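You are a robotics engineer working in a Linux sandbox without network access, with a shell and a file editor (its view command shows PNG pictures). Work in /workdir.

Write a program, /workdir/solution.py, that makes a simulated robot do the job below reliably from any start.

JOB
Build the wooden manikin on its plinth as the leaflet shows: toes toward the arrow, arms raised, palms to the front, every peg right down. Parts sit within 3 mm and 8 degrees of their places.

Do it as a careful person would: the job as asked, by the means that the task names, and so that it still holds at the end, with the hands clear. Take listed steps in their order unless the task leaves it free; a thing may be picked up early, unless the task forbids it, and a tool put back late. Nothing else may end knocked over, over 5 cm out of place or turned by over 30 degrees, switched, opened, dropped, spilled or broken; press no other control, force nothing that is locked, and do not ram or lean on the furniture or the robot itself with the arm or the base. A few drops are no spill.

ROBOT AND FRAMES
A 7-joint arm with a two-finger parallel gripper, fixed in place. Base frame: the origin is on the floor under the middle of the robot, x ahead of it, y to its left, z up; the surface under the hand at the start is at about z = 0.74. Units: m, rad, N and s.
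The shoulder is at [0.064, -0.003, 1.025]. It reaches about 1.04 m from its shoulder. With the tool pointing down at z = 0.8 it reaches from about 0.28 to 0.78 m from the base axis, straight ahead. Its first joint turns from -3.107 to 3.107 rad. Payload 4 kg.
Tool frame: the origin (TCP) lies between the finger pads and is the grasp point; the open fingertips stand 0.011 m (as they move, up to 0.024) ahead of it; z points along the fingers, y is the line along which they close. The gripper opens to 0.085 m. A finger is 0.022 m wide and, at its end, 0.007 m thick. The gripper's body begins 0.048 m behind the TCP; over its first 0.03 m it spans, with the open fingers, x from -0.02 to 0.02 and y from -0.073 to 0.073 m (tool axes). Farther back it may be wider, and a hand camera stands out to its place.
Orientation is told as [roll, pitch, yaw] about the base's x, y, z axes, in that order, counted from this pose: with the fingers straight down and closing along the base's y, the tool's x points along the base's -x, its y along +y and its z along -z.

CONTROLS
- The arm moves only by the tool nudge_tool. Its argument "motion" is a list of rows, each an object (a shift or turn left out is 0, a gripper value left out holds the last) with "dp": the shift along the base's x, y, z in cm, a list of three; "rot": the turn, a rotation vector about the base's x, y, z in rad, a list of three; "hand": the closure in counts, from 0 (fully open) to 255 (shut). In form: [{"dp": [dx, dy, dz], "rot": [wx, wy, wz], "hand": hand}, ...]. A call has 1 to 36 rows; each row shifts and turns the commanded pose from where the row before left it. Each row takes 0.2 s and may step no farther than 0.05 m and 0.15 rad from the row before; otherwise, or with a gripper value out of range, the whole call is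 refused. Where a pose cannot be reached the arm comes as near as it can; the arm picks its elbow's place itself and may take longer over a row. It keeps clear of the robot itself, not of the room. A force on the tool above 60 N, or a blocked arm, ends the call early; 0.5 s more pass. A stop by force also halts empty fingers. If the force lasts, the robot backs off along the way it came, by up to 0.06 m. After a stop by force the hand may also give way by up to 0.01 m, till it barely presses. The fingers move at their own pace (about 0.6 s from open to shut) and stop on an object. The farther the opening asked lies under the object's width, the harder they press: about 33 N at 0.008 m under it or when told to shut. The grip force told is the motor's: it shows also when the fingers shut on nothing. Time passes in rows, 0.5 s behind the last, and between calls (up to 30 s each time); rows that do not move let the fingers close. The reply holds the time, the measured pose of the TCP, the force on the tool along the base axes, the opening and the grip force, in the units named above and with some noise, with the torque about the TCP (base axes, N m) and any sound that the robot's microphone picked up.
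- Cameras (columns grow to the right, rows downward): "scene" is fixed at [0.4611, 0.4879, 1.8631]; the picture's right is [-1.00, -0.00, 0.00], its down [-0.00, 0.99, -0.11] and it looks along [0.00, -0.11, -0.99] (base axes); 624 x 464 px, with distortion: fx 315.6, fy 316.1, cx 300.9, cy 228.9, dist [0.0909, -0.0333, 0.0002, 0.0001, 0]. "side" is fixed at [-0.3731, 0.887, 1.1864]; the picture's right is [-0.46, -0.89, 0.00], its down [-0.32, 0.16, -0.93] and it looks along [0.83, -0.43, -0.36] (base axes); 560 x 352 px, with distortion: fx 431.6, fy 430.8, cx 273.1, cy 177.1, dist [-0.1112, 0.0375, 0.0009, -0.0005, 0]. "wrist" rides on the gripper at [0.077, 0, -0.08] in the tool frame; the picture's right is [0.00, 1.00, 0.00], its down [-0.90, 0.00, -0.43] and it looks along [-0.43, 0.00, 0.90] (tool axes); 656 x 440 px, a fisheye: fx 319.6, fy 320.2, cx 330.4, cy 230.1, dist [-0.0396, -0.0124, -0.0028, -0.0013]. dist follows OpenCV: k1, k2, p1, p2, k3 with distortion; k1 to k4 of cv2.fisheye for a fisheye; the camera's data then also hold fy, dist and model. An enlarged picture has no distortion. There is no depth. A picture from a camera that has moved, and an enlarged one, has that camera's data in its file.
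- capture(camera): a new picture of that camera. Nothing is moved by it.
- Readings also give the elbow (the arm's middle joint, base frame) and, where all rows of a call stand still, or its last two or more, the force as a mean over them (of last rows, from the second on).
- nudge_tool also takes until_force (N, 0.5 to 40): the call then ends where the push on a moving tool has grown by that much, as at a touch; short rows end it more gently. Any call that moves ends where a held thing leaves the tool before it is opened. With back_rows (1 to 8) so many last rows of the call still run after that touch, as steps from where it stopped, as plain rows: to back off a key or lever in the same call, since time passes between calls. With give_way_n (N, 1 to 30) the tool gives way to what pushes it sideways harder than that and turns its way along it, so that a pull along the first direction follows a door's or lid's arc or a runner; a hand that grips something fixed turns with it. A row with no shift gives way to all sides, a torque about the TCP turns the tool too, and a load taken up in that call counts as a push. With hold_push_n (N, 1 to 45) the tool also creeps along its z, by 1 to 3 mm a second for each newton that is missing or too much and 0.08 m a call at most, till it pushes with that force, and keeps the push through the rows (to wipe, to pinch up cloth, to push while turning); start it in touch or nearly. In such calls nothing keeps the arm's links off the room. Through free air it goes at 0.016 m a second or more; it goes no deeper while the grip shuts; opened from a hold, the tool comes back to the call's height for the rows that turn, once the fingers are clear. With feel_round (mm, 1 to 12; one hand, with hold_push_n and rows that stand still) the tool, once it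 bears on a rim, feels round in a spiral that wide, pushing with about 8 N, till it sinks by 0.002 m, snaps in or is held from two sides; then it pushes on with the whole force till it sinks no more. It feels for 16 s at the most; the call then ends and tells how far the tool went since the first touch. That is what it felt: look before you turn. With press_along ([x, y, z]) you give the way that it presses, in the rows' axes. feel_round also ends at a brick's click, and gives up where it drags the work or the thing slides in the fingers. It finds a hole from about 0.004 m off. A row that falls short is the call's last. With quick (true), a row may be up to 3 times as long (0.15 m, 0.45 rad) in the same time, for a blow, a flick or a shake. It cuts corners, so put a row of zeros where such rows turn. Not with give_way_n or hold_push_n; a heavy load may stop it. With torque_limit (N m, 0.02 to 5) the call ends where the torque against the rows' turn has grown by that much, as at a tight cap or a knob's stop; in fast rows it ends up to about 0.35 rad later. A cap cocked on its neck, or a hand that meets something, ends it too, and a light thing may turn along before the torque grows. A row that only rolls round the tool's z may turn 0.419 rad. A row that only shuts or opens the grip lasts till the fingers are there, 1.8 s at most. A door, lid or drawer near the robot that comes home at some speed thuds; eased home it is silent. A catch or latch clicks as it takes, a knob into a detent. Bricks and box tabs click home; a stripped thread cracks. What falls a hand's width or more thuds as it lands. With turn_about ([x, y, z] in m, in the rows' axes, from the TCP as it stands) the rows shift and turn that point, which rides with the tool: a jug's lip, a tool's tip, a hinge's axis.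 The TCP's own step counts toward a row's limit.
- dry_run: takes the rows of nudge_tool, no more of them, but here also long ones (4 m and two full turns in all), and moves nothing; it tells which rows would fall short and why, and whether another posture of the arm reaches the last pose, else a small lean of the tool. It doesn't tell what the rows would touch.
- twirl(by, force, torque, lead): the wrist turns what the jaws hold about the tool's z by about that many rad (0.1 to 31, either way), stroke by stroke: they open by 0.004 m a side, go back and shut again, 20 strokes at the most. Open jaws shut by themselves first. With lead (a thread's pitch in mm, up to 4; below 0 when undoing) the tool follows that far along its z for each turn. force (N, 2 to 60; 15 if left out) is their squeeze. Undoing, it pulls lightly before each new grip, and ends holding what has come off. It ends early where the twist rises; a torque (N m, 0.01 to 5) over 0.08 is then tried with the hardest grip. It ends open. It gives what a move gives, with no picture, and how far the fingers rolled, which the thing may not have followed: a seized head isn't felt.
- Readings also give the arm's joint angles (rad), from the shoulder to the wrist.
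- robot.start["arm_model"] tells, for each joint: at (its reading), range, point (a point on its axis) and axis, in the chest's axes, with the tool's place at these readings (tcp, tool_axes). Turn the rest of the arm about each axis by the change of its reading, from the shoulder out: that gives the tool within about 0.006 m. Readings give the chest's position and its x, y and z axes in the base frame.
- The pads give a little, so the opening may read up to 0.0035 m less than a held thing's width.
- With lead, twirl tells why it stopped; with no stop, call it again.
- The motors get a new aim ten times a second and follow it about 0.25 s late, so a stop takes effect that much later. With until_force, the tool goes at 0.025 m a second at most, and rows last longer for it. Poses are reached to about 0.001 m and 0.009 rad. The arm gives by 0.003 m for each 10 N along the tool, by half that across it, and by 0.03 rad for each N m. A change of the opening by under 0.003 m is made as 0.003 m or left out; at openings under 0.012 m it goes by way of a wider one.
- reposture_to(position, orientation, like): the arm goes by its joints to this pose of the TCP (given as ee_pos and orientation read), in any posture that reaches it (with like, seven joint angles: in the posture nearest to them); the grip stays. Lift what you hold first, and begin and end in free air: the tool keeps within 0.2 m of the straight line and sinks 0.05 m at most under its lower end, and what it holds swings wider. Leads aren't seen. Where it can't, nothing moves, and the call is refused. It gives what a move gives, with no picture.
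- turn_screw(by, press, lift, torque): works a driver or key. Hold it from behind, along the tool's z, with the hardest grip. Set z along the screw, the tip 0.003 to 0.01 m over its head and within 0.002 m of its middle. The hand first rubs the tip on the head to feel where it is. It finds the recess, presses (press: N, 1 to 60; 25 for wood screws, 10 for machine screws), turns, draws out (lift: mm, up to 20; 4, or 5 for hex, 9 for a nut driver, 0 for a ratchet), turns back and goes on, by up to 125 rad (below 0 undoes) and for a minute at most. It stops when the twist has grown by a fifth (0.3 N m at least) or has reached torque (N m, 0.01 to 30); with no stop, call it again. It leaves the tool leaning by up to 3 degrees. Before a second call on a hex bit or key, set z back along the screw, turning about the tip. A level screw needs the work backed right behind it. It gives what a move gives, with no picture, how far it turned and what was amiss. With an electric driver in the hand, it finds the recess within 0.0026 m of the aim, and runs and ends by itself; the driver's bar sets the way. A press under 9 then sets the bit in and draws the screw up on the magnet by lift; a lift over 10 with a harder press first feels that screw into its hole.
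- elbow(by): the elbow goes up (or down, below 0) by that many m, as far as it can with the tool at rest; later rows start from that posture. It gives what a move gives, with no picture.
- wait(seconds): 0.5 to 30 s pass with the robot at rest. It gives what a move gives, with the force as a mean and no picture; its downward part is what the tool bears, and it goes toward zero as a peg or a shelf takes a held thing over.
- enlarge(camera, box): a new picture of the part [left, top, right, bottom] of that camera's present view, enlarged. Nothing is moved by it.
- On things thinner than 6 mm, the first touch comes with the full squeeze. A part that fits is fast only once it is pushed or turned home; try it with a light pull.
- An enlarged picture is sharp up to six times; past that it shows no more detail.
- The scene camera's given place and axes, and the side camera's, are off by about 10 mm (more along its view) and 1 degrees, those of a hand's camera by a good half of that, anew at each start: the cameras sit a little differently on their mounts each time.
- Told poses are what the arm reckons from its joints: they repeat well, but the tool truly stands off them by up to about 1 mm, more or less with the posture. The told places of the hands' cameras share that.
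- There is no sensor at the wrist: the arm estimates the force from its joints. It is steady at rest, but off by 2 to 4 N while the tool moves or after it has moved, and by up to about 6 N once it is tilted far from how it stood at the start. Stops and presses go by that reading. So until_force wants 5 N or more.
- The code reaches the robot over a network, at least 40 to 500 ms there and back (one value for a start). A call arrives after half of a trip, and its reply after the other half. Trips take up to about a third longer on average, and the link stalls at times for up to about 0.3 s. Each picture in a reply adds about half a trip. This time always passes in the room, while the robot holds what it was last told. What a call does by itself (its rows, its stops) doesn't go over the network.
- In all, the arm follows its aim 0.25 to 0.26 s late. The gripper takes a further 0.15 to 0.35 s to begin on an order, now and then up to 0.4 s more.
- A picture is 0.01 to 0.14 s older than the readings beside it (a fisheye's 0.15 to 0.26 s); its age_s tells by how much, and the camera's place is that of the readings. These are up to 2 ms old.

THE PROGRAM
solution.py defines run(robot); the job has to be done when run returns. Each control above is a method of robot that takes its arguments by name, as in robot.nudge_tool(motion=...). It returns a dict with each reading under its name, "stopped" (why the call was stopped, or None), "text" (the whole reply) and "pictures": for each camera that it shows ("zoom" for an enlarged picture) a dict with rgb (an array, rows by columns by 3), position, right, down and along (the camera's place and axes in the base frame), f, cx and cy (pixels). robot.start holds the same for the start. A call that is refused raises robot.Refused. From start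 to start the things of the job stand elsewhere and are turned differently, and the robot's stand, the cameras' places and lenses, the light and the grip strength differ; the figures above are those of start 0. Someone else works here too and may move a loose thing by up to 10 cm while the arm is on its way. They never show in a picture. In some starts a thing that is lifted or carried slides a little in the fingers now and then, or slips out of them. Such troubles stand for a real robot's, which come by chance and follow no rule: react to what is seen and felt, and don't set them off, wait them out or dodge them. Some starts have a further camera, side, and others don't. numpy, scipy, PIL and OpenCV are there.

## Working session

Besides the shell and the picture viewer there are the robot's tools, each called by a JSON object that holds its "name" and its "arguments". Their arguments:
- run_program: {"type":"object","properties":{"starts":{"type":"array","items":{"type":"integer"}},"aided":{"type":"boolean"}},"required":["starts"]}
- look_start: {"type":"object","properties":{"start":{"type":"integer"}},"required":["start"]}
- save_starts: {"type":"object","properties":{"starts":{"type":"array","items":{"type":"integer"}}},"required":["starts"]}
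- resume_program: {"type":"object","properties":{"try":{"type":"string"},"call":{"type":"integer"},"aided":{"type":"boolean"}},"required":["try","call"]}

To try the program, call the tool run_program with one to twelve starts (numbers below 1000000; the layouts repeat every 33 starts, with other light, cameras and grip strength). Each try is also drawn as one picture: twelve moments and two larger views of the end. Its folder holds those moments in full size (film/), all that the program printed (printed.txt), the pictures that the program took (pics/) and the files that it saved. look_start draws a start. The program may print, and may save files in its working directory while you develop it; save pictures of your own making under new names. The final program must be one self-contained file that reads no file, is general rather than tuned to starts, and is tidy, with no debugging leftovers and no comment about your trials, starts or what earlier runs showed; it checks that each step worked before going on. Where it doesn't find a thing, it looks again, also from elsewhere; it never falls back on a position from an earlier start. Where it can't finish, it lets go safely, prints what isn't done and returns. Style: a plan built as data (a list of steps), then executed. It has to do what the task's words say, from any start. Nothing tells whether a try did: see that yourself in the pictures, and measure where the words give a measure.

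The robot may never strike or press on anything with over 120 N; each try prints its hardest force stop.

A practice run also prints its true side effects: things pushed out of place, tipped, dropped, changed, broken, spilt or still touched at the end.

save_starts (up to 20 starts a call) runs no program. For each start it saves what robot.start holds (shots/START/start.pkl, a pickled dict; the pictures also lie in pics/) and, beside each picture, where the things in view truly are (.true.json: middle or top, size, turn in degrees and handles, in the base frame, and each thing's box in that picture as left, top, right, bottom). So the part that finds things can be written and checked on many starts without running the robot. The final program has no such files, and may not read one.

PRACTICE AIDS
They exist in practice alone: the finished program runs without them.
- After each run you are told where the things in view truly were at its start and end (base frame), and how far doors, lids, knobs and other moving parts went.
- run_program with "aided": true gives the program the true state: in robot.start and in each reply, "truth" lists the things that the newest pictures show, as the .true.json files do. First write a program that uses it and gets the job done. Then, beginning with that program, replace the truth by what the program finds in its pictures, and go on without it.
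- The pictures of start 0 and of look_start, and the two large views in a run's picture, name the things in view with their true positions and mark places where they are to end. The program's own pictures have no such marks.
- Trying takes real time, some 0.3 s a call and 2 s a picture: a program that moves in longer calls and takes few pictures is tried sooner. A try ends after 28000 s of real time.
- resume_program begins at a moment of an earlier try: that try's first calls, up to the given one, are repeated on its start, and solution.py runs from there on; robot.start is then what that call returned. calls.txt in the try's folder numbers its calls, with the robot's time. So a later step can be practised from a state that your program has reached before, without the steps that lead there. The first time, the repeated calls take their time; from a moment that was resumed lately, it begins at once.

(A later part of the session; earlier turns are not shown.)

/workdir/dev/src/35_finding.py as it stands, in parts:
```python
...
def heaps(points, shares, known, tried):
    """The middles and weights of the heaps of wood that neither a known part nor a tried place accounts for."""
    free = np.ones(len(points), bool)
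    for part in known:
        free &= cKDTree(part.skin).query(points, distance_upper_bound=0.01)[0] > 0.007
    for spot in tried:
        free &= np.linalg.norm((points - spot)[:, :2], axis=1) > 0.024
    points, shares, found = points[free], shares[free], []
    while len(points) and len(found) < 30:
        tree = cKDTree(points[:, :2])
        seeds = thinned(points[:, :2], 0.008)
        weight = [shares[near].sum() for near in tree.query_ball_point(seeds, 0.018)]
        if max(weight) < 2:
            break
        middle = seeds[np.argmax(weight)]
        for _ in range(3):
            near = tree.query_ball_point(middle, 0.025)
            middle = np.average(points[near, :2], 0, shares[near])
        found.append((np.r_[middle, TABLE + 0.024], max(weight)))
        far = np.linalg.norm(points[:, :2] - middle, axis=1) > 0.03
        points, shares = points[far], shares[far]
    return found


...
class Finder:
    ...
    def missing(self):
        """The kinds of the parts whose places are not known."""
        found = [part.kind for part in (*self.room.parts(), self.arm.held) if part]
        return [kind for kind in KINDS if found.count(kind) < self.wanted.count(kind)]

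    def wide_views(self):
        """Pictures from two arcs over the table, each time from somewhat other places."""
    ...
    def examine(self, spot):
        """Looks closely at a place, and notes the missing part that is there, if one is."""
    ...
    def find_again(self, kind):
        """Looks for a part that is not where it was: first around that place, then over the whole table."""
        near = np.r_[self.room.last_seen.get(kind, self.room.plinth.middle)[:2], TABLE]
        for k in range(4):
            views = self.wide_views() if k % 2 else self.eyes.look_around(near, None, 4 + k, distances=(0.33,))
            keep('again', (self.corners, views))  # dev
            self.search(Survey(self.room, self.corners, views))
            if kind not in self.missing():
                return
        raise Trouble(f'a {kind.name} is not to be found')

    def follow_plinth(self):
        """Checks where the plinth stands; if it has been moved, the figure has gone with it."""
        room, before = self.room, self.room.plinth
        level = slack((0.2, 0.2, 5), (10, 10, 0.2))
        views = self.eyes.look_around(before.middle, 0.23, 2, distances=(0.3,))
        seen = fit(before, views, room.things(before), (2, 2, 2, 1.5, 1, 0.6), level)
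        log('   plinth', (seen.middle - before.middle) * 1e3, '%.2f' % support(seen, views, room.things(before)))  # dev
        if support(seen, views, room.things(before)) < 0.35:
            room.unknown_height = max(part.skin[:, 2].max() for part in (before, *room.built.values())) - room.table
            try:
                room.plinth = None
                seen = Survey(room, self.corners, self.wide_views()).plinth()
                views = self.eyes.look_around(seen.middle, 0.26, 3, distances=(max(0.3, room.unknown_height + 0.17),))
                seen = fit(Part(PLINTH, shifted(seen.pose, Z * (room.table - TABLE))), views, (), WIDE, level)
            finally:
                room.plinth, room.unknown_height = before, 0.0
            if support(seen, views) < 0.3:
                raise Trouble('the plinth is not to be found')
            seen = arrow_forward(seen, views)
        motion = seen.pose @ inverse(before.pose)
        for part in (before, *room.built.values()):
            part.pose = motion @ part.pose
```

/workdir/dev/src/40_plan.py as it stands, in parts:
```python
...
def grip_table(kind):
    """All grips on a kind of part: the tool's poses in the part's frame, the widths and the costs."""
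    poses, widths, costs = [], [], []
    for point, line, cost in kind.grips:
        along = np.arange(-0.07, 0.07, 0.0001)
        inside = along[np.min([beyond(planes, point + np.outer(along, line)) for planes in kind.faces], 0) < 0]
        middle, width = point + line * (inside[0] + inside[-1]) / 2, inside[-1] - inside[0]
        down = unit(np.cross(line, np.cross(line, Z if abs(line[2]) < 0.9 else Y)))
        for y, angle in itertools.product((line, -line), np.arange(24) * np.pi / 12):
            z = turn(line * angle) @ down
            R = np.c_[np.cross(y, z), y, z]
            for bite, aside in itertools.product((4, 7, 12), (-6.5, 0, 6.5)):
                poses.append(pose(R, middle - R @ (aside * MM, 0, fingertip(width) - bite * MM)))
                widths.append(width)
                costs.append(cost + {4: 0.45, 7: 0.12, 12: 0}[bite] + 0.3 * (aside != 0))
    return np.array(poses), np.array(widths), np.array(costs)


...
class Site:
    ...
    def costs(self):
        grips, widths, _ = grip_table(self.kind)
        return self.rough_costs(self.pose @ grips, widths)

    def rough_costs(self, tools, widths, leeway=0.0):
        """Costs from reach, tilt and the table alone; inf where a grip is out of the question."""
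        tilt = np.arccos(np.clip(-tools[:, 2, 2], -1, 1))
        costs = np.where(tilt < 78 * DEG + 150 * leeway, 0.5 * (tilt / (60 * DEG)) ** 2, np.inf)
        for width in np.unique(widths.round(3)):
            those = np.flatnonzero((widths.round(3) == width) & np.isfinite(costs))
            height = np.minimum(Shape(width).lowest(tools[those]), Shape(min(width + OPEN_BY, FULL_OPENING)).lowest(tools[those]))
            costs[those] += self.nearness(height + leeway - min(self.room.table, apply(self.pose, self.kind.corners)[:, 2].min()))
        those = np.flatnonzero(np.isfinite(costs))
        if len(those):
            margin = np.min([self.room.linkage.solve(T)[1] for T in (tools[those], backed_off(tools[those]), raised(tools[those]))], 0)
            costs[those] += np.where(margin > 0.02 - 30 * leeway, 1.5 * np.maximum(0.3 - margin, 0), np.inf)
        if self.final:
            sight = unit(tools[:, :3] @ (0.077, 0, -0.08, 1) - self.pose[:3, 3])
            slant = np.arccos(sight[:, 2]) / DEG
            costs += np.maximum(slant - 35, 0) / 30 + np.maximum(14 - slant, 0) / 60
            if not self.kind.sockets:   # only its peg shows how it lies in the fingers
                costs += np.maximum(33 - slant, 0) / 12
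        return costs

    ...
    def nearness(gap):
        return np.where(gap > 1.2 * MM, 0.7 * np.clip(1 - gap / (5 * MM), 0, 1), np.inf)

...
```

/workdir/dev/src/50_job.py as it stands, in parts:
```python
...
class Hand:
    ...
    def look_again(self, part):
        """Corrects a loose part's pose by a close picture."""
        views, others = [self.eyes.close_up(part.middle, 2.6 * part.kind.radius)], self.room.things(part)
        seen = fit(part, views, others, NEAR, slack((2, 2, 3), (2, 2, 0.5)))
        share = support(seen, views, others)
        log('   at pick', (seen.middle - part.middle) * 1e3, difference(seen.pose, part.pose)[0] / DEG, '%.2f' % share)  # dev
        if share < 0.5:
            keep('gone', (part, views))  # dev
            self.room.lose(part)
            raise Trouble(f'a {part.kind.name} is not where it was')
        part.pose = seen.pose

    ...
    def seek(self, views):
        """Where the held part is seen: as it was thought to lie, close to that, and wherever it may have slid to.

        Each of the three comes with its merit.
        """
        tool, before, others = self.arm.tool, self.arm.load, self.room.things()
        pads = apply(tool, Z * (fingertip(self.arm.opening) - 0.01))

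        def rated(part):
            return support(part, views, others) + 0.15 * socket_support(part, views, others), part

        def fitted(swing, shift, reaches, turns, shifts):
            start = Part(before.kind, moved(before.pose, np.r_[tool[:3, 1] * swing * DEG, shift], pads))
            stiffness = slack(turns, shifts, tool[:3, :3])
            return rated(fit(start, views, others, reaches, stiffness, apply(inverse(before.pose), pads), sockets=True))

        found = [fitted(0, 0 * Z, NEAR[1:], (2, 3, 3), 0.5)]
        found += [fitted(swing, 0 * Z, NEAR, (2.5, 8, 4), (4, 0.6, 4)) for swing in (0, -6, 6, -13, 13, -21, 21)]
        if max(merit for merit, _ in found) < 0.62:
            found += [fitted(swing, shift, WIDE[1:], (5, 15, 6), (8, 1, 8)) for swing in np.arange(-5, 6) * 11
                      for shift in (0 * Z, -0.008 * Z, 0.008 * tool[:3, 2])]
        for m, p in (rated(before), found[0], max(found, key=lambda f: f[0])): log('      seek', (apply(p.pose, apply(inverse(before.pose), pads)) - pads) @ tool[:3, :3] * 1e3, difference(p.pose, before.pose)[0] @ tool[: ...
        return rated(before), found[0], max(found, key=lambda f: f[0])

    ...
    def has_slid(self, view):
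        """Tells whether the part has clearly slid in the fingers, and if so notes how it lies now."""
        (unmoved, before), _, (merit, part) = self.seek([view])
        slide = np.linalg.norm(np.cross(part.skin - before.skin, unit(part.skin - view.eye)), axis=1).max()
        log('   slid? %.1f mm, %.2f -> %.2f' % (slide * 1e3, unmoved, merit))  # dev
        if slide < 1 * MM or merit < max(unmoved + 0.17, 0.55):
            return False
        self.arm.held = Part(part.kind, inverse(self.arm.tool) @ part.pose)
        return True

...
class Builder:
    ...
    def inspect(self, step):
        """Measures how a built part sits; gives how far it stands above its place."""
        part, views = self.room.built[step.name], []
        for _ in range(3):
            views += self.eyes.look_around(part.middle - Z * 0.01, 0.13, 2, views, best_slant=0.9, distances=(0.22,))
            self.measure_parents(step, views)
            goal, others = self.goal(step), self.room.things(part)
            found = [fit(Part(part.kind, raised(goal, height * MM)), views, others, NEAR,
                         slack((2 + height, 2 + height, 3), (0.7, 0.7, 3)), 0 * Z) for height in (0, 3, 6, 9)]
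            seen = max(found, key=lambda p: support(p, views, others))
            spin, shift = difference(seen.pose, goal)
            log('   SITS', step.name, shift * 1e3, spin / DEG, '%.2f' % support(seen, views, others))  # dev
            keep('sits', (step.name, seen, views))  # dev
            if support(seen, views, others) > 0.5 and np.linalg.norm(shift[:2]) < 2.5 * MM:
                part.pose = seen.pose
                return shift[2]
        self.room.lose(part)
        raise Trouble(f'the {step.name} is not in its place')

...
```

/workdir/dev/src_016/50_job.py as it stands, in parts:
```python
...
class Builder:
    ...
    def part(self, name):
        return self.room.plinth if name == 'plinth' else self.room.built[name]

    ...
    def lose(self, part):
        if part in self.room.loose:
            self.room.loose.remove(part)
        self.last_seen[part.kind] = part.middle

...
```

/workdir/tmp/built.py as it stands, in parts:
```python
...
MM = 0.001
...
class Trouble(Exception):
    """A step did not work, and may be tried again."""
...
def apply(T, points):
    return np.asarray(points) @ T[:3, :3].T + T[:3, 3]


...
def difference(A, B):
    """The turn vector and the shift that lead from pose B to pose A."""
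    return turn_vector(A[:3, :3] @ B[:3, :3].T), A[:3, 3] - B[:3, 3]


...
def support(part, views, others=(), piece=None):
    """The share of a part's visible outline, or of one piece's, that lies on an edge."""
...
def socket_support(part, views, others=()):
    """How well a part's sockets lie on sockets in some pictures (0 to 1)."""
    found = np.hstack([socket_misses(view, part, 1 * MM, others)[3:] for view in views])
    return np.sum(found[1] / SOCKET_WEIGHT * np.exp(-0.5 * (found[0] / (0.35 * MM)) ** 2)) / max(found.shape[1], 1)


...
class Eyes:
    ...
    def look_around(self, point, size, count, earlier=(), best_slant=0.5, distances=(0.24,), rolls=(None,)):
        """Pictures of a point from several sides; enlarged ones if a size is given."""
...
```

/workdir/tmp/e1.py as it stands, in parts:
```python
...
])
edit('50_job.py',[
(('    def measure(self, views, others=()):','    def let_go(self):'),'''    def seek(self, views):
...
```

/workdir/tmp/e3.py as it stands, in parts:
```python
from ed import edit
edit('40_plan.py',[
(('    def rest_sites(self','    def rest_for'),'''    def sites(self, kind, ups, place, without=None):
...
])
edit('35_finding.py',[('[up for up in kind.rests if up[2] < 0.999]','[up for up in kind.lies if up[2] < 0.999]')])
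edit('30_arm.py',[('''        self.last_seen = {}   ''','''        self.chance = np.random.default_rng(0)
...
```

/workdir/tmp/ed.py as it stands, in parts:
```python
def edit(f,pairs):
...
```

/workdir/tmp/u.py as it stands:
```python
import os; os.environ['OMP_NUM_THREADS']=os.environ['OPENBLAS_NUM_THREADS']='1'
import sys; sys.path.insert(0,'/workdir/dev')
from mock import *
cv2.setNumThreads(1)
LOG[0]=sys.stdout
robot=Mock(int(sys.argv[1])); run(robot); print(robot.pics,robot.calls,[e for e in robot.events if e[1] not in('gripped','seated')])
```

```bash
cd /workdir/tmp; cat > e.py <<'E'
from ed import edit
edit('50_job.py',[('''            return support(part, views, others) + 0.15 * socket_support(part, views, others), part
''','''            swing = np.linalg.norm(difference(part.pose, before.pose)[0])
            return support(part, views, others) + 0.15 * socket_support(part, views, others) - 0.25 * swing, part
'''),
('''        Each of the three comes with its merit.
''','''        Each of the three comes with its merit; the farther it would have swung, the less that is.
'''),
('if slide < 1 * MM or merit < max(unmoved + 0.17, 0.55):','if slide < 1 * MM or merit < max(unmoved + 0.16, 0.5):'),
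('''        for _ in range(3):
            views += self.eyes.look_around(part.middle - Z''','''        for enough in (0.5, 0.45, 0.37):
            views += self.eyes.look_around(part.middle - Z'''),
('if support(seen, views, others) > 0.5 and','if support(seen, views, others) > enough and'),
('''        self.room.lose(part)
        raise Trouble(f'the {step.name} is not in its place')
''','''        if not self.finder.follow_plinth():
            self.room.lose(part)
        raise Trouble(f'the {step.name} is not in its place')
'''),
])
edit('35_finding.py',[('''        for k in range(4):
            views = self.wide_views() if k % 2''','''        if self.examine(near + Z * 0.024) and kind not in self.missing():
            return
        for k in range(4):
            views = self.wide_views() if k % 2'''),
('''"""Checks where the plinth stands; if it has been moved, the figure has gone with it."""''','''"""Tells whether the plinth has been moved; if so, the figure has gone with it."""'''),
('''            part.pose = motion @ part.pose
''','''            part.pose = motion @ part.pose
        return np.linalg.norm(apply(motion, seen.middle) - seen.middle) > 3 * MM
''')])
edit('40_plan.py',[('''            for bite, aside in itertools.product((4, 7, 12), (-6.5, 0, 6.5)):
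''','''            for bite, aside in (*itertools.product((4, 7, 12), (-6.5, 0, 6.5)), (3, -8), (3, 8)):
'''),('{4: 0.45, 7: 0.12, 12: 0}','{3: 0.9, 4: 0.45, 7: 0.12, 12: 0}'),
('''            costs[those] += self.nearness(height + leeway - min(self.room.table, apply(self.pose, self.kind.corners)[:, 2].min()))
''','''            costs[those] += self.nearness(height - floor + leeway + 0.6 * MM)
'''),
('''        for width in np.unique(widths.round(3)):
''','''        floor = min(self.room.table, apply(self.pose, self.kind.corners)[:, 2].min())
        for width in np.unique(widths.round(3)):
''')])
E
python3 e.py; (timeout 400 python3 p6.py 1 240 > b1.txt &  timeout 400 python3 p6.py 2 240 > b2.txt; wait); cat b1.txt b2.txt | grep -v '  *[0-9].[0-9] ' | grep 'NO\|LOOP\|^[0-9]*$' | sort -k3,4 | cut -c1-100
```

```text
199
206
0 6 hips [-0.1, 1.0, -0.1] gap 46 r 0.91 pl 0.49 1 NOGRIP NOGR 0s
12 1 left foot [0.3, 0.5, -0.8] gap 12 r 0.87 pl 0.49 1 NOGRIP NOGR 0s
17 1 left foot [-1.0, -0.1, 0.0] gap 3 r 0.62 pl 0.13 1 NOGRIP NOGR 1s
9 1 left foot [-0.3, 0.5, -0.8] gap 81 r 0.83 pl 0.55 1 NOGRIP NOGR 0s
6 12 left forearm [-0.1, 1.0, -0.0] gap 97 r 0.81 pl 0.18 1 NOGRIP NOGR 0s
0 3 left shin [-1.0, 0.3, 0.0] gap 0 r 0.69 pl 0.26 1 NOGRIP NOGR 1s
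12 3 left shin [-0.8, 0.6, 0.0] gap 7 r 0.53 pl 0.22 1 NOGRIP NOGR 1s
15 13 right hand [-0.1, 1.0, -0.0] gap 25 r 0.68 pl 0.09 1 NOGRIP NOGR 0s
17 13 right hand [-0.1, 1.0, -0.0] gap 10 r 0.52 pl 0.09 1 NOGRIP NOGR 0s
9 13 right hand [-0.1, 1.0, -0.0] gap 13 r 0.78 pl 0.19 1 NOGRIP NOGR 0s
9 13 right hand [-0.1, 1.0, -0.0] gap 23 r 0.73 pl 0.14 1 NOGRIP NOGR 0s
9 13 right hand [-0.1, 1.0, -0.0] gap 49 r 0.78 pl 0.19 1 NOGRIP NOGR 0s
9 13 right hand [-0.1, 1.0, -0.0] gap 53 r 0.74 pl 0.14 1 NOGRIP NOGR 0s
9 13 right hand [0.1, -1.0, -0.0] gap 49 r 0.76 pl 0.17 1 NOGRIP NOGR 0s
1 2 right shin [1.0, -0.3, 0.0] gap 5 r 0.48 pl 0.37 1 NOGRIP NOGR 0s
17 2 right shin [0.9, -0.5, 0.0] gap 0 r 0.67 pl 0.26 1 NOGRIP NOGR 1s
0 9 right upper arm [-0.5, 0.1, 0.9] gap 3 r 0.59 pl 0.18 1 NOGRIP NOGR 3s
0 9 right upper arm [0.2, 0.6, -0.8] gap 0 r 0.65 pl 0.20 1 NOGRIP NOGR 1s
3 9 right upper arm [0.2, -0.6, -0.8] gap 3 r 0.52 pl 0.24 1 NOGRIP NOGR 0s
4 9 right upper arm [0.2, 0.0, -1.0] gap 3 r 0.54 pl 0.31 1 NOGRIP NOGR 2s
9 9 right upper arm [-0.1, 0.9, 0.3] gap 0 r 0.63 pl 0.09 1 NOGRIP NOGR 1s
9 9 right upper arm [-0.5, 0.0, 0.9] gap 3 r 0.55 pl 0.17 1 NOGRIP NOGR 3s
9 9 right upper arm [0.2, 0.6, -0.8] gap 0 r 0.58 pl 0.09 1 NOGRIP NOGR 1s
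```

```bash
cd /workdir; (timeout 560 python3 tmp/u.py 6 > tmp/b1.txt 2>&1 &  timeout 560 python3 tmp/u.py 14 > tmp/b2.txt 2>&1; wait); grep -h 'IK\|HIT\|TROUBLE\|END\|==\|RIM\|Error\|explored\|MOCK put' tmp/b1.txt tmp/b2.txt | cut -c1-150
```

```text
 274 explored; missing [] surveys 1 [ 0.58 -0.61  3.12  0.35 -1.61  0.94  0.13  0.02 -0.02 -0.02 -0.03]
 274 == right foot cost 0.73 final w 15.8 tilts 17 0 tcp [-0.    0.   33.65]
 316 == left foot cost 7.16 rest 89 w 8.9 tilts 5 5 tcp [-20.49 -33.44   3.61]
 344    MOCK put foot 0.0 1
 359 == left foot cost 3.52 final w 15.8 tilts 59 30 tcp [-17.65   0.    35.78]
 406 == right shin cost 0.06 final w 18.0 tilts 15 15 tcp [ 0.83  3.1  49.77]
 450 == left shin cost 0.08 final w 18.0 tilts 15 15 tcp [ 2.78  1.6  49.77]
 498 == right thigh cost 1.53 final w 24.3 tilts 12 75 tcp [16.53 -0.05 43.53]
 543 == left thigh cost 2.13 final w 24.2 tilts 18 75 tcp [16.83 -9.72 44.31]
 600 == hips cost 0.12 final w 36.0 tilts 15 15 tcp [-2.88  0.   18.75]
 623 TROUBLE the place of the hips is not seen where it was
 638    MOCK put hips 0.2 0
 680 == hips cost 0.09 final w 36.0 tilts 0 0 tcp [ 0.    0.   19.12]
 724 == chest cost 1.61 final w 15.8 tilts 15 15 tcp [ 1.37  5.11 73.05]
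 775 == head cost 0.37 final w 33.2 tilts 15 15 tcp [-2.09  2.09 43.53]
 831 == right upper arm cost 0.89 final w 16.2 tilts 12 15 tcp [14.49  0.   29.85]
 887 == left upper arm cost 0.68 final w 16.2 tilts 2 0 tcp [19.    0.   30.44]
 942 == right forearm cost 0.06 final w 15.0 tilts 15 15 tcp [-3.23  0.   36.64]
 990 == left forearm cost 0.06 final w 15.0 tilts 15 15 tcp [-0.84 -3.12 36.64]
1044 == right hand cost 1.22 final w 21.0 tilts 15 15 tcp [ 0.    3.18 28.86]
1091 == left hand cost 1.29 final w 21.0 tilts 15 15 tcp [ 0.   -3.18 28.86]
1181 END [] cpu 209
 260 explored; missing [] surveys 1 [ 0.53 -0.59  3.13  0.35 -1.61  0.94  0.21 -0.08 -0.02 -0.03 -0.05]
 260 == left foot cost 0.75 final w 15.8 tilts 2 15 tcp [-0.    3.22 33.23]
 305 == right foot cost 0.76 final w 15.8 tilts 2 15 tcp [-0.    4.52 38.06]
 348 == right shin cost 0.06 final w 18.0 tilts 15 15 tcp [-2.27 -2.27 49.77]
 393 == left shin cost 0.02 final w 18.0 tilts 0 0 tcp [-0.    0.   50.19]
 452 == right thigh cost 1.16 final w 24.3 tilts 12 75 tcp [16.53 -0.05 43.53]
 497 == left thigh cost 2.01 final w 24.2 tilts 30 60 tcp [19.97  5.35 43.53]
 544 == hips cost 0.06 final w 36.0 tilts 15 15 tcp [-2.88  0.   18.75]
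 589 == chest cost 6.71 rest 0 w 15.8 tilts 49 75 tcp [-16.15   9.32  66.58]
 621    MOCK put chest -0.2 0
 638 == chest cost 0.06 final w 36.0 tilts 15 15 tcp [-2.88  0.   45.75]
 684 == head cost 0.37 final w 33.0 tilts 15 15 tcp [-1.48  2.56 43.55]
 732 == right upper arm cost 15.77 rest 141 w 71.5 tilts 5 7 tcp [28.4   5.95  5.81]
 770    MOCK put upper arm -0.5 0
 788 == right upper arm cost 11.75 rest 92 w 71.5 tilts 9 44 tcp [26.52 13.01 12.02]
 817    MOCK put upper arm -0.3 0
 834 == right upper arm cost 6.84 rest 70 w 71.5 tilts 2 21 tcp [23.54 11.9  21.9 ]
 864    MOCK put upper arm 0.2 0
 882 == right upper arm cost 2.60 final w 16.1 tilts 10 62 tcp [15.33 17.65 22.64]
 930 == left upper arm cost 0.45 final w 16.2 tilts 2 0 tcp [19.    0.   30.44]
 981 == right forearm cost 0.35 final w 15.0 tilts 30 30 tcp [-6.02 -1.61 35.4 ]
1032 == left forearm cost 0.06 final w 15.0 tilts 15 15 tcp [ 0.84  3.12 36.64]
1088 == right hand cost 4.52 rest 0 w 11.4 tilts 0 0 tcp [ 0.   0.  31.5]
1115    MOCK put hand -0.0 0
1131 == right hand cost 1.52 final w 11.4 tilts 30 30 tcp [-8.75  0.   34.16]
1175 == left hand cost 0.35 final w 11.4 tilts 0 0 tcp [ 0.   0.  31.5]
1264 END [] cpu 266
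```

```bash
cd /workdir; cat dev/src/*.py dev/devhead.py > solution.py; rm -rf dev/src_018; cp -r dev/src dev/src_018; python3 -c "import solution"; df -h . | tail -1
```

```text
/dev/vda        252G  6.5G   75G   8% /
```

{"name": "run_program", "arguments": {"starts": [6,12,14,17,18,21,22,23,24,30,31,32], "aided": true}}

```text
start 6: the simulator could not run this start; take another

start 12: the program ran to its end; ended at 2548 s after 1068 calls; force stops 0; side effects: none; picture: runs/018_start12/film.png
truly, at the start (base frame, m): weighted plinth middle [0.252, 0.377, 0.75], turned 81.0 degrees; manikin hips middle [0.362, 0.632, 0.77], turned -13.0 degrees; manikin chest middle [0.615, 0.365, 0.775], turned -123.0 degrees; manikin head middle [0.362, 0.458, 0.771], turned -48.0 degrees; manikin foot middle [0.153, 0.825, 0.754], turned -142.0 degrees; manikin shin middle [0.1, 0.582, 0.784], turned -48.0 degrees; manikin thigh middle [0.002, 0.687, 0.752], turned 87.0 degrees; manikin upper arm middle [0.466, 0.269, 0.766], turned 135.0 degrees; manikin forearm middle [0.494, 0.495, 0.769], turned 80.0 degrees; manikin hand middle [0.682, 0.276, 0.764], turned -31.0 degrees; manikin foot middle [0.179, 0.713, 0.749], turned -93.0 degrees; manikin shin middle [0.14, 0.537, 0.784], turned -48.0 degrees; manikin thigh middle [0.022, 0.558, 0.751], turned 100.0 degrees; manikin upper arm middle [0.566, 0.169, 0.766], turned -45.0 degrees; manikin forearm middle [0.518, 0.446, 0.769], turned 159.0 degrees; manikin hand middle [0.482, 0.129, 0.764], turned -69.0 degrees
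truly, at the end (base frame, m): weighted plinth middle [0.252, 0.377, 0.75], turned 81.0 degrees; manikin hips middle [0.245, 0.378, 0.934], turned -99.0 degrees; manikin chest middle [0.245, 0.378, 0.987], turned -99.0 degrees; manikin head middle [0.245, 0.378, 1.041], turned -99.0 degrees; manikin foot middle [0.262, 0.392, 0.767], turned 81.0 degrees; manikin shin middle [0.248, 0.395, 0.812], turned 81.0 degrees; manikin thigh middle [0.247, 0.395, 0.877], turned -99.0 degrees; manikin upper arm middle [0.235, 0.318, 1.02], turned -99.0 degrees; manikin forearm middle [0.231, 0.291, 1.057], turned -99.0 degrees; manikin hand middle [0.23, 0.29, 1.098], turned 81.0 degrees; manikin foot middle [0.256, 0.359, 0.767], turned 81.0 degrees; manikin shin middle [0.242, 0.361, 0.812], turned -9.0 degrees; manikin thigh middle [0.242, 0.361, 0.877], turned -99.0 degrees; manikin upper arm middle [0.255, 0.438, 1.02], turned 81.0 degrees; manikin forearm middle [0.259, 0.466, 1.057], turned -9.0 degrees; manikin hand middle [0.259, 0.467, 1.098], turned -99.0 degrees
Trouble: a hips is not where it was
The manikin is built.

start 14: the program ran to its end; ended at 2495 s after 1096 calls; force stops 0; side effects: none; picture: runs/018_start14/film.png
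truly, at the start (base frame, m): weighted plinth middle [0.514, 0.404, 0.75], turned -121.0 degrees; manikin hips middle [0.203, 0.554, 0.77], turned 142.0 degrees; manikin chest middle [0.88, 0.14, 0.756], turned -140.0 degrees; manikin head middle [0.637, 0.129, 0.771], turned 114.0 degrees; manikin foot middle [0.291, 0.532, 0.754], turned -97.0 degrees; manikin shin middle [0.327, 0.657, 0.784], turned -43.0 degrees; manikin thigh middle [0.449, 0.484, 0.752], turned -9.0 degrees; manikin upper arm middle [0.599, 0.332, 0.754], turned -136.0 degrees; manikin forearm middle [0.501, 0.135, 0.769], turned 86.0 degrees; manikin hand middle [0.398, 0.427, 0.764], turned 56.0 degrees; manikin foot middle [0.173, 0.637, 0.754], turned -50.0 degrees; manikin shin middle [0.371, 0.616, 0.784], turned -43.0 degrees; manikin thigh middle [0.355, 0.369, 0.752], turned 71.0 degrees; manikin upper arm middle [0.737, 0.168, 0.766], turned -55.0 degrees; manikin forearm middle [0.625, 0.515, 0.769], turned 61.0 degrees; manikin hand middle [0.591, 0.082, 0.764], turned 1.0 degrees
truly, at the end (base frame, m): weighted plinth middle [0.514, 0.404, 0.75], turned -121.0 degrees; manikin hips middle [0.521, 0.4, 0.934], turned 59.0 degrees; manikin chest middle [0.521, 0.4, 0.987], turned 59.0 degrees; manikin head middle [0.521, 0.4, 1.041], turned -121.0 degrees; manikin foot middle [0.517, 0.422, 0.767], turned -121.0 degrees; manikin shin middle [0.53, 0.415, 0.812], turned -121.0 degrees; manikin thigh middle [0.53, 0.415, 0.877], turned 59.0 degrees; manikin upper arm middle [0.552, 0.452, 1.02], turned 59.0 degrees; manikin forearm middle [0.475, 0.324, 1.057], turned -31.0 degrees; manikin hand middle [0.475, 0.323, 1.098], turned 59.0 degrees; manikin foot middle [0.5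, 0.393, 0.767], turned -121.0 degrees; manikin shin middle [0.512, 0.386, 0.812], turned 59.0 degrees; manikin thigh middle [0.512, 0.386, 0.877], turned 149.0 degrees; manikin upper arm middle [0.49, 0.348, 1.02], turned -121.0 degrees; manikin forearm middle [0.567, 0.476, 1.057], turned 149.0 degrees; manikin hand middle [0.567, 0.477, 1.098], turned 59.0 degrees
The manikin is built.

start 17: the program ran to its end; ended at 2711 s after 1311 calls; force stops 0; side effects: none; picture: runs/018_start17/film.png
truly, at the start (base frame, m): weighted plinth middle [0.458, 0.393, 0.75], turned -41.0 degrees; manikin hips middle [0.245, 0.803, 0.757], turned 13.0 degrees; manikin chest middle [0.843, 0.306, 0.775], turned 51.0 degrees; manikin head middle [0.616, 0.041, 0.771], turned -76.0 degrees; manikin foot middle [0.414, 0.513, 0.754], turned 131.0 degrees; manikin shin middle [0.252, 0.599, 0.784], turned -36.0 degrees; manikin thigh middle [0.216, 0.547, 0.755], turned 7.0 degrees; manikin upper arm middle [0.572, 0.234, 0.766], turned 135.0 degrees; manikin forearm middle [0.437, 0.092, 0.769], turned -20.0 degrees; manikin hand middle [0.422, 0.311, 0.764], turned 108.0 degrees; manikin foot middle [0.296, 0.376, 0.754], turned -129.0 degrees; manikin shin middle [0.3, 0.563, 0.784], turned -36.0 degrees; manikin thigh middle [0.263, 0.417, 0.752], turned -179.0 degrees; manikin upper arm middle [0.767, 0.055, 0.747], turned -5.0 degrees; manikin forearm middle [0.74, 0.265, 0.769], turned 78.0 degrees; manikin hand middle [0.373, 0.259, 0.764], turned 22.0 degrees
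truly, at the end (base frame, m): weighted plinth middle [0.458, 0.393, 0.75], turned -41.0 degrees; manikin hips middle [0.463, 0.398, 0.934], turned 139.0 degrees; manikin chest middle [0.463, 0.398, 0.987], turned -41.0 degrees; manikin head middle [0.463, 0.398, 1.041], turned -41.0 degrees; manikin foot middle [0.466, 0.376, 0.767], turned -41.0 degrees; manikin shin middle [0.45, 0.409, 0.812], turned -41.0 degrees; manikin thigh middle [0.476, 0.387, 0.877], turned -131.0 degrees; manikin upper arm middle [0.417, 0.438, 1.02], turned 139.0 degrees; manikin forearm middle [0.396, 0.456, 1.057], turned -131.0 degrees; manikin hand middle [0.531, 0.34, 1.098], turned -41.0 degrees; manikin foot middle [0.44, 0.398, 0.767], turned -41.0 degrees; manikin shin middle [0.476, 0.387, 0.812], turned -40.0 degrees; manikin thigh middle [0.45, 0.409, 0.877], turned 49.0 degrees; manikin upper arm middle [0.509, 0.359, 1.02], turned -41.0 degrees; manikin forearm middle [0.53, 0.341, 1.057], turned 139.0 degrees; manikin hand middle [0.395, 0.457, 1.098], turned 139.0 degrees
Trouble: a hips is not where it was
Given up: the time is up
The manikin is built.

start 18: the program ran to its end; ended at 1995 s after 895 calls; force stops 0; side effects: none; picture: runs/018_start18/film.png
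truly, at the start (base frame, m): weighted plinth middle [0.597, 0.012, 0.75], turned -91.0 degrees; manikin hips middle [0.721, 0.495, 0.77], turned -162.0 degrees; manikin chest middle [0.446, 0.128, 0.775], turned -155.0 degrees; manikin head middle [0.69, -0.301, 0.771], turned -109.0 degrees; manikin foot middle [0.761, 0.05, 0.754], turned 53.0 degrees; manikin shin middle [0.6, 0.335, 0.784], turned -87.0 degrees; manikin thigh middle [0.782, 0.286, 0.752], turned -174.0 degrees; manikin upper arm middle [0.57, -0.14, 0.766], turned 90.0 degrees; manikin forearm middle [0.432, -0.335, 0.769], turned 172.0 degrees; manikin hand middle [0.389, -0.053, 0.764], turned 119.0 degrees; manikin foot middle [0.402, 0.355, 0.754], turned -97.0 degrees; manikin shin middle [0.603, 0.275, 0.784], turned -87.0 degrees; manikin thigh middle [0.539, 0.485, 0.752], turned -119.0 degrees; manikin upper arm middle [0.531, -0.373, 0.747], turned 141.0 degrees; manikin forearm middle [0.437, -0.301, 0.769], turned -55.0 degrees; manikin hand middle [0.502, -0.045, 0.764], turned -3.0 degrees
truly, at the end (base frame, m): weighted plinth middle [0.597, 0.013, 0.75], turned -91.0 degrees; manikin hips middle [0.604, 0.012, 0.934], turned 89.0 degrees; manikin chest middle [0.604, 0.012, 0.987], turned -91.0 degrees; manikin head middle [0.604, 0.012, 1.041], turned -91.0 degrees; manikin foot middle [0.589, -0.004, 0.767], turned -91.0 degrees; manikin shin middle [0.605, 0.029, 0.812], turned 179.0 degrees; manikin thigh middle [0.604, -0.005, 0.877], turned -91.0 degrees; manikin upper arm middle [0.606, 0.073, 1.02], turned 89.0 degrees; manikin forearm middle [0.602, -0.076, 1.057], turned -91.0 degrees; manikin hand middle [0.606, 0.102, 1.098], turned 89.0 degrees; manikin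 foot middle [0.59, 0.03, 0.767], turned -91.0 degrees; manikin shin middle [0.604, -0.004, 0.812], turned 179.0 degrees; manikin thigh middle [0.605, 0.029, 0.877], turned 179.0 degrees; manikin upper arm middle [0.603, -0.048, 1.02], turned -91.0 degrees; manikin forearm middle [0.606, 0.101, 1.057], turned -1.0 degrees; manikin hand middle [0.603, -0.077, 1.098], turned 89.0 degrees
The manikin is built.

start 21: the program ran to its end; ended at 1426 s after 630 calls; force stops 0; side effects: none; picture: runs/018_start21/film.png
truly, at the start (base frame, m): weighted plinth middle [0.524, 0.38, 0.75], turned -64.0 degrees; manikin hips middle [0.24, 0.374, 0.77], turned 133.0 degrees; manikin chest middle [0.693, -0.018, 0.775], turned 32.0 degrees; manikin head middle [0.877, 0.223, 0.771], turned 13.0 degrees; manikin foot middle [0.478, 0.559, 0.749], turned -61.0 degrees; manikin shin middle [0.279, 0.585, 0.784], turned -30.0 degrees; manikin thigh middle [0.232, 0.736, 0.756], turned -110.0 degrees; manikin upper arm middle [0.645, 0.272, 0.766], turned 136.0 degrees; manikin forearm middle [0.451, 0.195, 0.769], turned 102.0 degrees; manikin hand middle [0.355, 0.192, 0.764], turned 156.0 degrees; manikin foot middle [0.291, 0.282, 0.754], turned -98.0 degrees; manikin shin middle [0.33, 0.555, 0.784], turned -30.0 degrees; manikin thigh middle [0.476, 0.227, 0.752], turned 112.0 degrees; manikin upper arm middle [0.746, 0.174, 0.766], turned -44.0 degrees; manikin forearm middle [0.685, 0.078, 0.769], turned 99.0 degrees; manikin hand middle [0.606, 0.016, 0.764], turned -155.0 degrees
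truly, at the end (base frame, m): weighted plinth middle [0.524, 0.38, 0.75], turned -64.0 degrees; manikin hips middle [0.24, 0.374, 0.77], turned 133.0 degrees; manikin chest middle [0.731, -0.115, 0.756], turned -16.0 degrees; manikin head middle [0.877, 0.223, 0.771], turned 13.0 degrees; manikin foot middle [0.344, 0.3, 0.754], turned 0.0 degrees; manikin shin middle [0.279, 0.585, 0.784], turned -30.0 degrees; manikin thigh middle [0.232, 0.736, 0.756], turned -110.0 degrees; manikin upper arm middle [0.645, 0.272, 0.766], turned 136.0 degrees; manikin forearm middle [0.451, 0.195, 0.769], turned 102.0 degrees; manikin hand middle [0.355, 0.192, 0.764], turned 156.0 degrees; manikin foot middle [0.165, 0.495, 0.749], turned -92.0 degrees; manikin shin middle [0.33, 0.555, 0.784], turned -30.0 degrees; manikin thigh middle [0.476, 0.227, 0.752], turned 112.0 degrees; manikin upper arm middle [0.746, 0.174, 0.766], turned -44.0 degrees; manikin forearm middle [0.685, 0.078, 0.769], turned 99.0 degrees; manikin hand middle [0.606, 0.016, 0.764], turned -155.0 degrees
Trouble: the foot slipped out of the fingers
Trouble: the foot slipped out of the fingers
Trouble: the right foot is not in its place
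Trouble: the right foot does not find its socket
Given up: there were too many tries in vain
Not done: right foot, left foot, right shin, left shin, right thigh, left thigh, hips, chest, head, right upper arm, left upper arm, right forearm, left forearm, right hand, left hand

start 22: the program ran to its end; ended at 2720 s after 1216 calls; force stops 0; side effects: none; picture: runs/018_start22/film.png
truly, at the start (base frame, m): weighted plinth middle [0.431, 0.39, 0.75], turned -35.0 degrees; manikin hips middle [0.37, 0.514, 0.77], turned -146.0 degrees; manikin chest middle [0.392, 0.087, 0.775], turned -60.0 degrees; manikin head middle [0.474, 0.028, 0.771], turned -40.0 degrees; manikin foot middle [0.224, 0.737, 0.754], turned -13.0 degrees; manikin shin middle [0.162, 0.573, 0.784], turned -45.0 degrees; manikin thigh middle [0.1, 0.716, 0.752], turned 5.0 degrees; manikin upper arm middle [0.541, 0.238, 0.766], turned 131.0 degrees; manikin forearm middle [0.685, 0.3, 0.748], turned 41.0 degrees; manikin hand middle [0.229, 0.279, 0.764], turned -1.0 degrees; manikin foot middle [0.137, 0.493, 0.754], turned 103.0 degrees; manikin shin middle [0.205, 0.53, 0.784], turned -45.0 degrees; manikin thigh middle [0.27, 0.402, 0.752], turned 42.0 degrees; manikin upper arm middle [0.633, 0.131, 0.766], turned -49.0 degrees; manikin forearm middle [0.426, 0.54, 0.769], turned -169.0 degrees; manikin hand middle [0.339, 0.34, 0.764], turned 71.0 degrees
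truly, at the end (base frame, m): weighted plinth middle [0.431, 0.39, 0.75], turned -35.0 degrees; manikin hips middle [0.435, 0.396, 0.934], turned -35.0 degrees; manikin chest middle [0.435, 0.396, 0.987], turned 145.0 degrees; manikin head middle [0.435, 0.396, 1.041], turned 146.0 degrees; manikin foot middle [0.413, 0.394, 0.767], turned -35.0 degrees; manikin shin middle [0.449, 0.386, 0.812], turned -125.0 degrees; manikin thigh middle [0.449, 0.386, 0.877], turned 55.0 degrees; manikin upper arm middle [0.385, 0.431, 1.021], turned 145.0 degrees; manikin forearm middle [0.688, 0.296, 0.748], turned -57.0 degrees; manikin hand middle [0.229, 0.279, 0.764], turned -1.0 degrees; manikin foot middle [0.44, 0.375, 0.767], turned -35.0 degrees; manikin shin middle [0.421, 0.406, 0.812], turned 145.0 degrees; manikin thigh middle [0.421, 0.406, 0.877], turned -35.0 degrees; manikin upper arm middle [-0.013, 0.169, 0.061], turned -176.0 degrees; manikin forearm middle [0.426, 0.54, 0.769], turned -169.0 degrees; manikin hand middle [0.339, 0.34, 0.764], turned 71.0 degrees
Trouble: a thigh is not where it was
Trouble: the upper arm slipped out of the fingers
Trouble: the upper arm slipped out of the fingers
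Trouble: a upper arm is not to be found
Given up: the time is up
Not done: left upper arm, right forearm, left forearm, right hand, left hand

start 23: the simulator could not run this start; take another

start 24: the program ran to its end; ended at 2708 s after 1319 calls; force stops 0; side effects: none; picture: runs/018_start24/film.png
truly, at the start (base frame, m): weighted plinth middle [0.342, 0.378, 0.75], turned -45.0 degrees; manikin hips middle [0.267, 0.689, 0.77], turned -127.0 degrees; manikin chest middle [0.738, 0.247, 0.775], turned -130.0 degrees; manikin head middle [0.409, 0.444, 0.771], turned 9.0 degrees; manikin foot middle [0.368, 0.523, 0.754], turned 21.0 degrees; manikin shin middle [0.138, 0.582, 0.784], turned -44.0 degrees; manikin thigh middle [0.235, 0.332, 0.752], turned 24.0 degrees; manikin upper arm middle [0.513, 0.366, 0.766], turned 142.0 degrees; manikin forearm middle [0.588, 0.161, 0.769], turned -43.0 degrees; manikin hand middle [0.544, 0.192, 0.746], turned 104.0 degrees; manikin foot middle [0.124, 0.404, 0.754], turned -155.0 degrees; manikin shin middle [0.182, 0.541, 0.784], turned -44.0 degrees; manikin thigh middle [0.342, 0.631, 0.752], turned -57.0 degrees; manikin upper arm middle [0.624, 0.279, 0.766], turned -38.0 degrees; manikin forearm middle [0.4, 0.263, 0.769], turned -163.0 degrees; manikin hand middle [0.278, 0.265, 0.764], turned -41.0 degrees
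truly, at the end (base frame, m): weighted plinth middle [0.342, 0.378, 0.75], turned -45.0 degrees; manikin hips middle [0.348, 0.383, 0.934], turned -45.0 degrees; manikin chest middle [0.348, 0.383, 0.987], turned -45.0 degrees; manikin head middle [0.348, 0.383, 1.041], turned -45.0 degrees; manikin foot middle [0.349, 0.361, 0.767], turned -45.0 degrees; manikin shin middle [0.36, 0.371, 0.812], turned -45.0 degrees; manikin thigh middle [0.336, 0.395, 0.877], turned -135.0 degrees; manikin upper arm middle [0.305, 0.426, 1.02], turned 135.0 degrees; manikin forearm middle [0.41, 0.321, 1.057], turned -45.0 degrees; manikin hand middle [0.555, 0.016, 0.746], turned -176.0 degrees; manikin foot middle [0.325, 0.385, 0.767], turned -45.0 degrees; manikin shin middle [0.336, 0.395, 0.812], turned -45.0 degrees; manikin thigh middle [0.36, 0.371, 0.877], turned -135.0 degrees; manikin upper arm middle [0.391, 0.34, 1.021], turned -45.0 degrees; manikin forearm middle [0.285, 0.446, 1.057], turned 135.0 degrees; manikin hand middle [0.284, 0.447, 1.098], turned -45.0 degrees
Trouble: a hips is not where it was
Given up: the time is up
Not done: left hand

start 30: the program ran to its end; ended at 2710 s after 1163 calls; force stops 0; side effects: none; picture: runs/018_start30/film.png
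truly, at the start (base frame, m): weighted plinth middle [0.725, -0.016, 0.75], turned 4.0 degrees; manikin hips middle [0.715, -0.412, 0.77], turned 158.0 degrees; manikin chest middle [0.605, 0.195, 0.781], turned 90.0 degrees; manikin head middle [0.489, 0.421, 0.771], turned 99.0 degrees; manikin foot middle [0.702, -0.1, 0.749], turned -44.0 degrees; manikin shin middle [0.68, -0.29, 0.784], turned 90.0 degrees; manikin thigh middle [0.502, -0.069, 0.752], turned 80.0 degrees; manikin upper arm middle [0.68, 0.19, 0.766], turned -90.0 degrees; manikin forearm middle [0.48, 0.197, 0.769], turned 29.0 degrees; manikin hand middle [0.53, 0.097, 0.764], turned -50.0 degrees; manikin foot middle [0.58, -0.071, 0.754], turned -135.0 degrees; manikin shin middle [0.68, -0.23, 0.784], turned 90.0 degrees; manikin thigh middle [0.528, -0.366, 0.752], turned 155.0 degrees; manikin upper arm middle [0.68, 0.331, 0.766], turned 90.0 degrees; manikin forearm middle [0.752, 0.233, 0.748], turned 93.0 degrees; manikin hand middle [0.858, 0.175, 0.746], turned 156.0 degrees
truly, at the end (base frame, m): weighted plinth middle [0.725, -0.016, 0.75], turned 4.0 degrees; manikin hips middle [0.715, -0.412, 0.77], turned 158.0 degrees; manikin chest middle [0.605, 0.195, 0.781], turned 90.0 degrees; manikin head middle [0.489, 0.421, 0.771], turned 99.0 degrees; manikin foot middle [0.709, -0.024, 0.767], turned 4.0 degrees; manikin shin middle [0.68, -0.29, 0.784], turned 90.0 degrees; manikin thigh middle [0.502, -0.069, 0.752], turned 80.0 degrees; manikin upper arm middle [0.68, 0.19, 0.766], turned -90.0 degrees; manikin forearm middle [0.48, 0.197, 0.769], turned 29.0 degrees; manikin hand middle [0.53, 0.097, 0.764], turned -50.0 degrees; manikin foot middle [0.753, 0.004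, 0.769], turned -130.0 degrees; manikin shin middle [0.68, -0.23, 0.784], turned 90.0 degrees; manikin thigh middle [0.528, -0.366, 0.752], turned 155.0 degrees; manikin upper arm middle [0.68, 0.331, 0.766], turned 90.0 degrees; manikin forearm middle [0.752, 0.233, 0.748], turned 93.0 degrees; manikin hand middle [0.858, 0.175, 0.746], turned 156.0 degrees
Trouble: the foot slipped out of the fingers
Trouble: the left foot is not in its place
Trouble: a foot is not to be found
Given up: the time is up
Not done: left foot, right shin, left shin, right thigh, left thigh, hips, chest, head, right upper arm, left upper arm, right forearm, left forearm, right hand, left hand

start 31: the program ran to its end; ended at 2719 s after 1225 calls; force stops 0; side effects: mk chest on the floor; mk head on the floor; picture: runs/018_start31/film.png
truly, at the start (base frame, m): weighted plinth middle [0.532, 0.462, 0.75], turned -45.0 degrees; manikin hips middle [0.152, 0.625, 0.77], turned -160.0 degrees; manikin chest middle [0.9, 0.225, 0.775], turned -50.0 degrees; manikin head middle [0.643, 0.243, 0.771], turned -38.0 degrees; manikin foot middle [0.217, 0.603, 0.749], turned 89.0 degrees; manikin shin middle [0.303, 0.62, 0.784], turned -44.0 degrees; manikin thigh middle [0.441, 0.443, 0.752], turned -135.0 degrees; manikin upper arm middle [0.628, 0.32, 0.766], turned 135.0 degrees; manikin forearm middle [0.718, 0.119, 0.769], turned -141.0 degrees; manikin hand middle [0.526, 0.164, 0.764], turned 123.0 degrees; manikin foot middle [0.637, 0.545, 0.754], turned 139.0 degrees; manikin shin middle [0.346, 0.578, 0.784], turned -44.0 degrees; manikin thigh middle [0.53, 0.639, 0.752], turned -94.0 degrees; manikin upper arm middle [0.727, 0.219, 0.766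], turned -45.0 degrees; manikin forearm middle [0.515, 0.338, 0.769], turned 71.0 degrees; manikin hand middle [0.413, 0.354, 0.764], turned -132.0 degrees
truly, at the end (base frame, m): weighted plinth middle [0.532, 0.462, 0.75], turned -45.0 degrees; manikin hips middle [0.537, 0.467, 0.934], turned -45.0 degrees; manikin chest middle [0.207, 0.457, 0.016], turned 93.0 degrees; manikin head middle [0.02, 0.389, 0.014], turned -71.0 degrees; manikin foot middle [0.539, 0.445, 0.767], turned -45.0 degrees; manikin shin middle [0.549, 0.455, 0.812], turned -135.0 degrees; manikin thigh middle [0.549, 0.455, 0.877], turned -135.0 degrees; manikin upper arm middle [0.24, 0.495, 0.747], turned 0.0 degrees; manikin forearm middle [0.718, 0.119, 0.769], turned -141.0 degrees; manikin hand middle [0.526, 0.164, 0.764], turned 123.0 degrees; manikin foot middle [0.515, 0.469, 0.767], turned -45.0 degrees; manikin shin middle [0.525, 0.479, 0.812], turned -45.0 degrees; manikin thigh middle [0.525, 0.479, 0.877], turned -135.0 degrees; manikin upper arm middle [0.728, 0.22, 0.766], turned -46.0 degrees; manikin forearm middle [0.515, 0.338, 0.769], turned 71.0 degrees; manikin hand middle [0.413, 0.354, 0.764], turned -132.0 degrees
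Trouble: the right upper arm is not seen well in the fingers
Trouble: the place of the right upper arm is not seen where it was
Trouble: the head is not in its place
Trouble: the chest is not in its place
Given up: the time is up
Not done: chest, head, right upper arm, left upper arm, right forearm, left forearm, right hand, left hand

start 32: the program ran to its end; ended at 2141 s after 1032 calls; force stops 0; side effects: none; picture: runs/018_start32/film.png
truly, at the start (base frame, m): weighted plinth middle [0.566, -0.135, 0.75], turned -104.0 degrees; manikin hips middle [0.364, 0.062, 0.757], turned -91.0 degrees; manikin chest middle [0.638, -0.51, 0.775], turned -95.0 degrees; manikin head middle [0.343, -0.465, 0.771], turned 173.0 degrees; manikin foot middle [0.493, 0.296, 0.754], turned 30.0 degrees; manikin shin middle [0.472, 0.125, 0.784], turned -90.0 degrees; manikin thigh middle [0.346, -0.034, 0.752], turned -86.0 degrees; manikin upper arm middle [0.469, -0.329, 0.766], turned 90.0 degrees; manikin forearm middle [0.438, -0.115, 0.769], turned -74.0 degrees; manikin hand middle [0.367, -0.128, 0.764], turned 124.0 degrees; manikin foot middle [0.657, 0.156, 0.754], turned 92.0 degrees; manikin shin middle [0.473, 0.065, 0.784], turned -90.0 degrees; manikin thigh middle [0.402, 0.232, 0.752], turned -71.0 degrees; manikin upper arm middle [0.469, -0.47, 0.766], turned -90.0 degrees; manikin forearm middle [0.49, -0.585, 0.769], turned 5.0 degrees; manikin hand middle [0.426, -0.075, 0.764], turned -63.0 degrees
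truly, at the end (base frame, m): weighted plinth middle [0.566, -0.135, 0.75], turned -104.0 degrees; manikin hips middle [0.574, -0.137, 0.934], turned 76.0 degrees; manikin chest middle [0.574, -0.137, 0.987], turned 76.0 degrees; manikin head middle [0.574, -0.137, 1.041], turned 166.0 degrees; manikin foot middle [0.563, -0.117, 0.767], turned -104.0 degrees; manikin shin middle [0.57, -0.154, 0.812], turned 166.0 degrees; manikin thigh middle [0.57, -0.154, 0.877], turned -13.0 degrees; manikin upper arm middle [0.588, -0.078, 1.02], turned 76.0 degrees; manikin forearm middle [0.594, -0.051, 1.057], turned 166.0 degrees; manikin hand middle [0.595, -0.05, 1.098], turned 76.0 degrees; manikin foot middle [0.555, -0.15, 0.767], turned -104.0 degrees; manikin shin middle [0.578, -0.12, 0.812], turned 166.0 degrees; manikin thigh middle [0.578, -0.12, 0.877], turned -13.0 degrees; manikin upper arm middle [0.559, -0.196, 1.02], turned -104.0 degrees; manikin forearm middle [0.553, -0.223, 1.057], turned 166.0 degrees; manikin hand middle [0.553, -0.224, 1.098], turned -104.0 degrees
The manikin is built.
```

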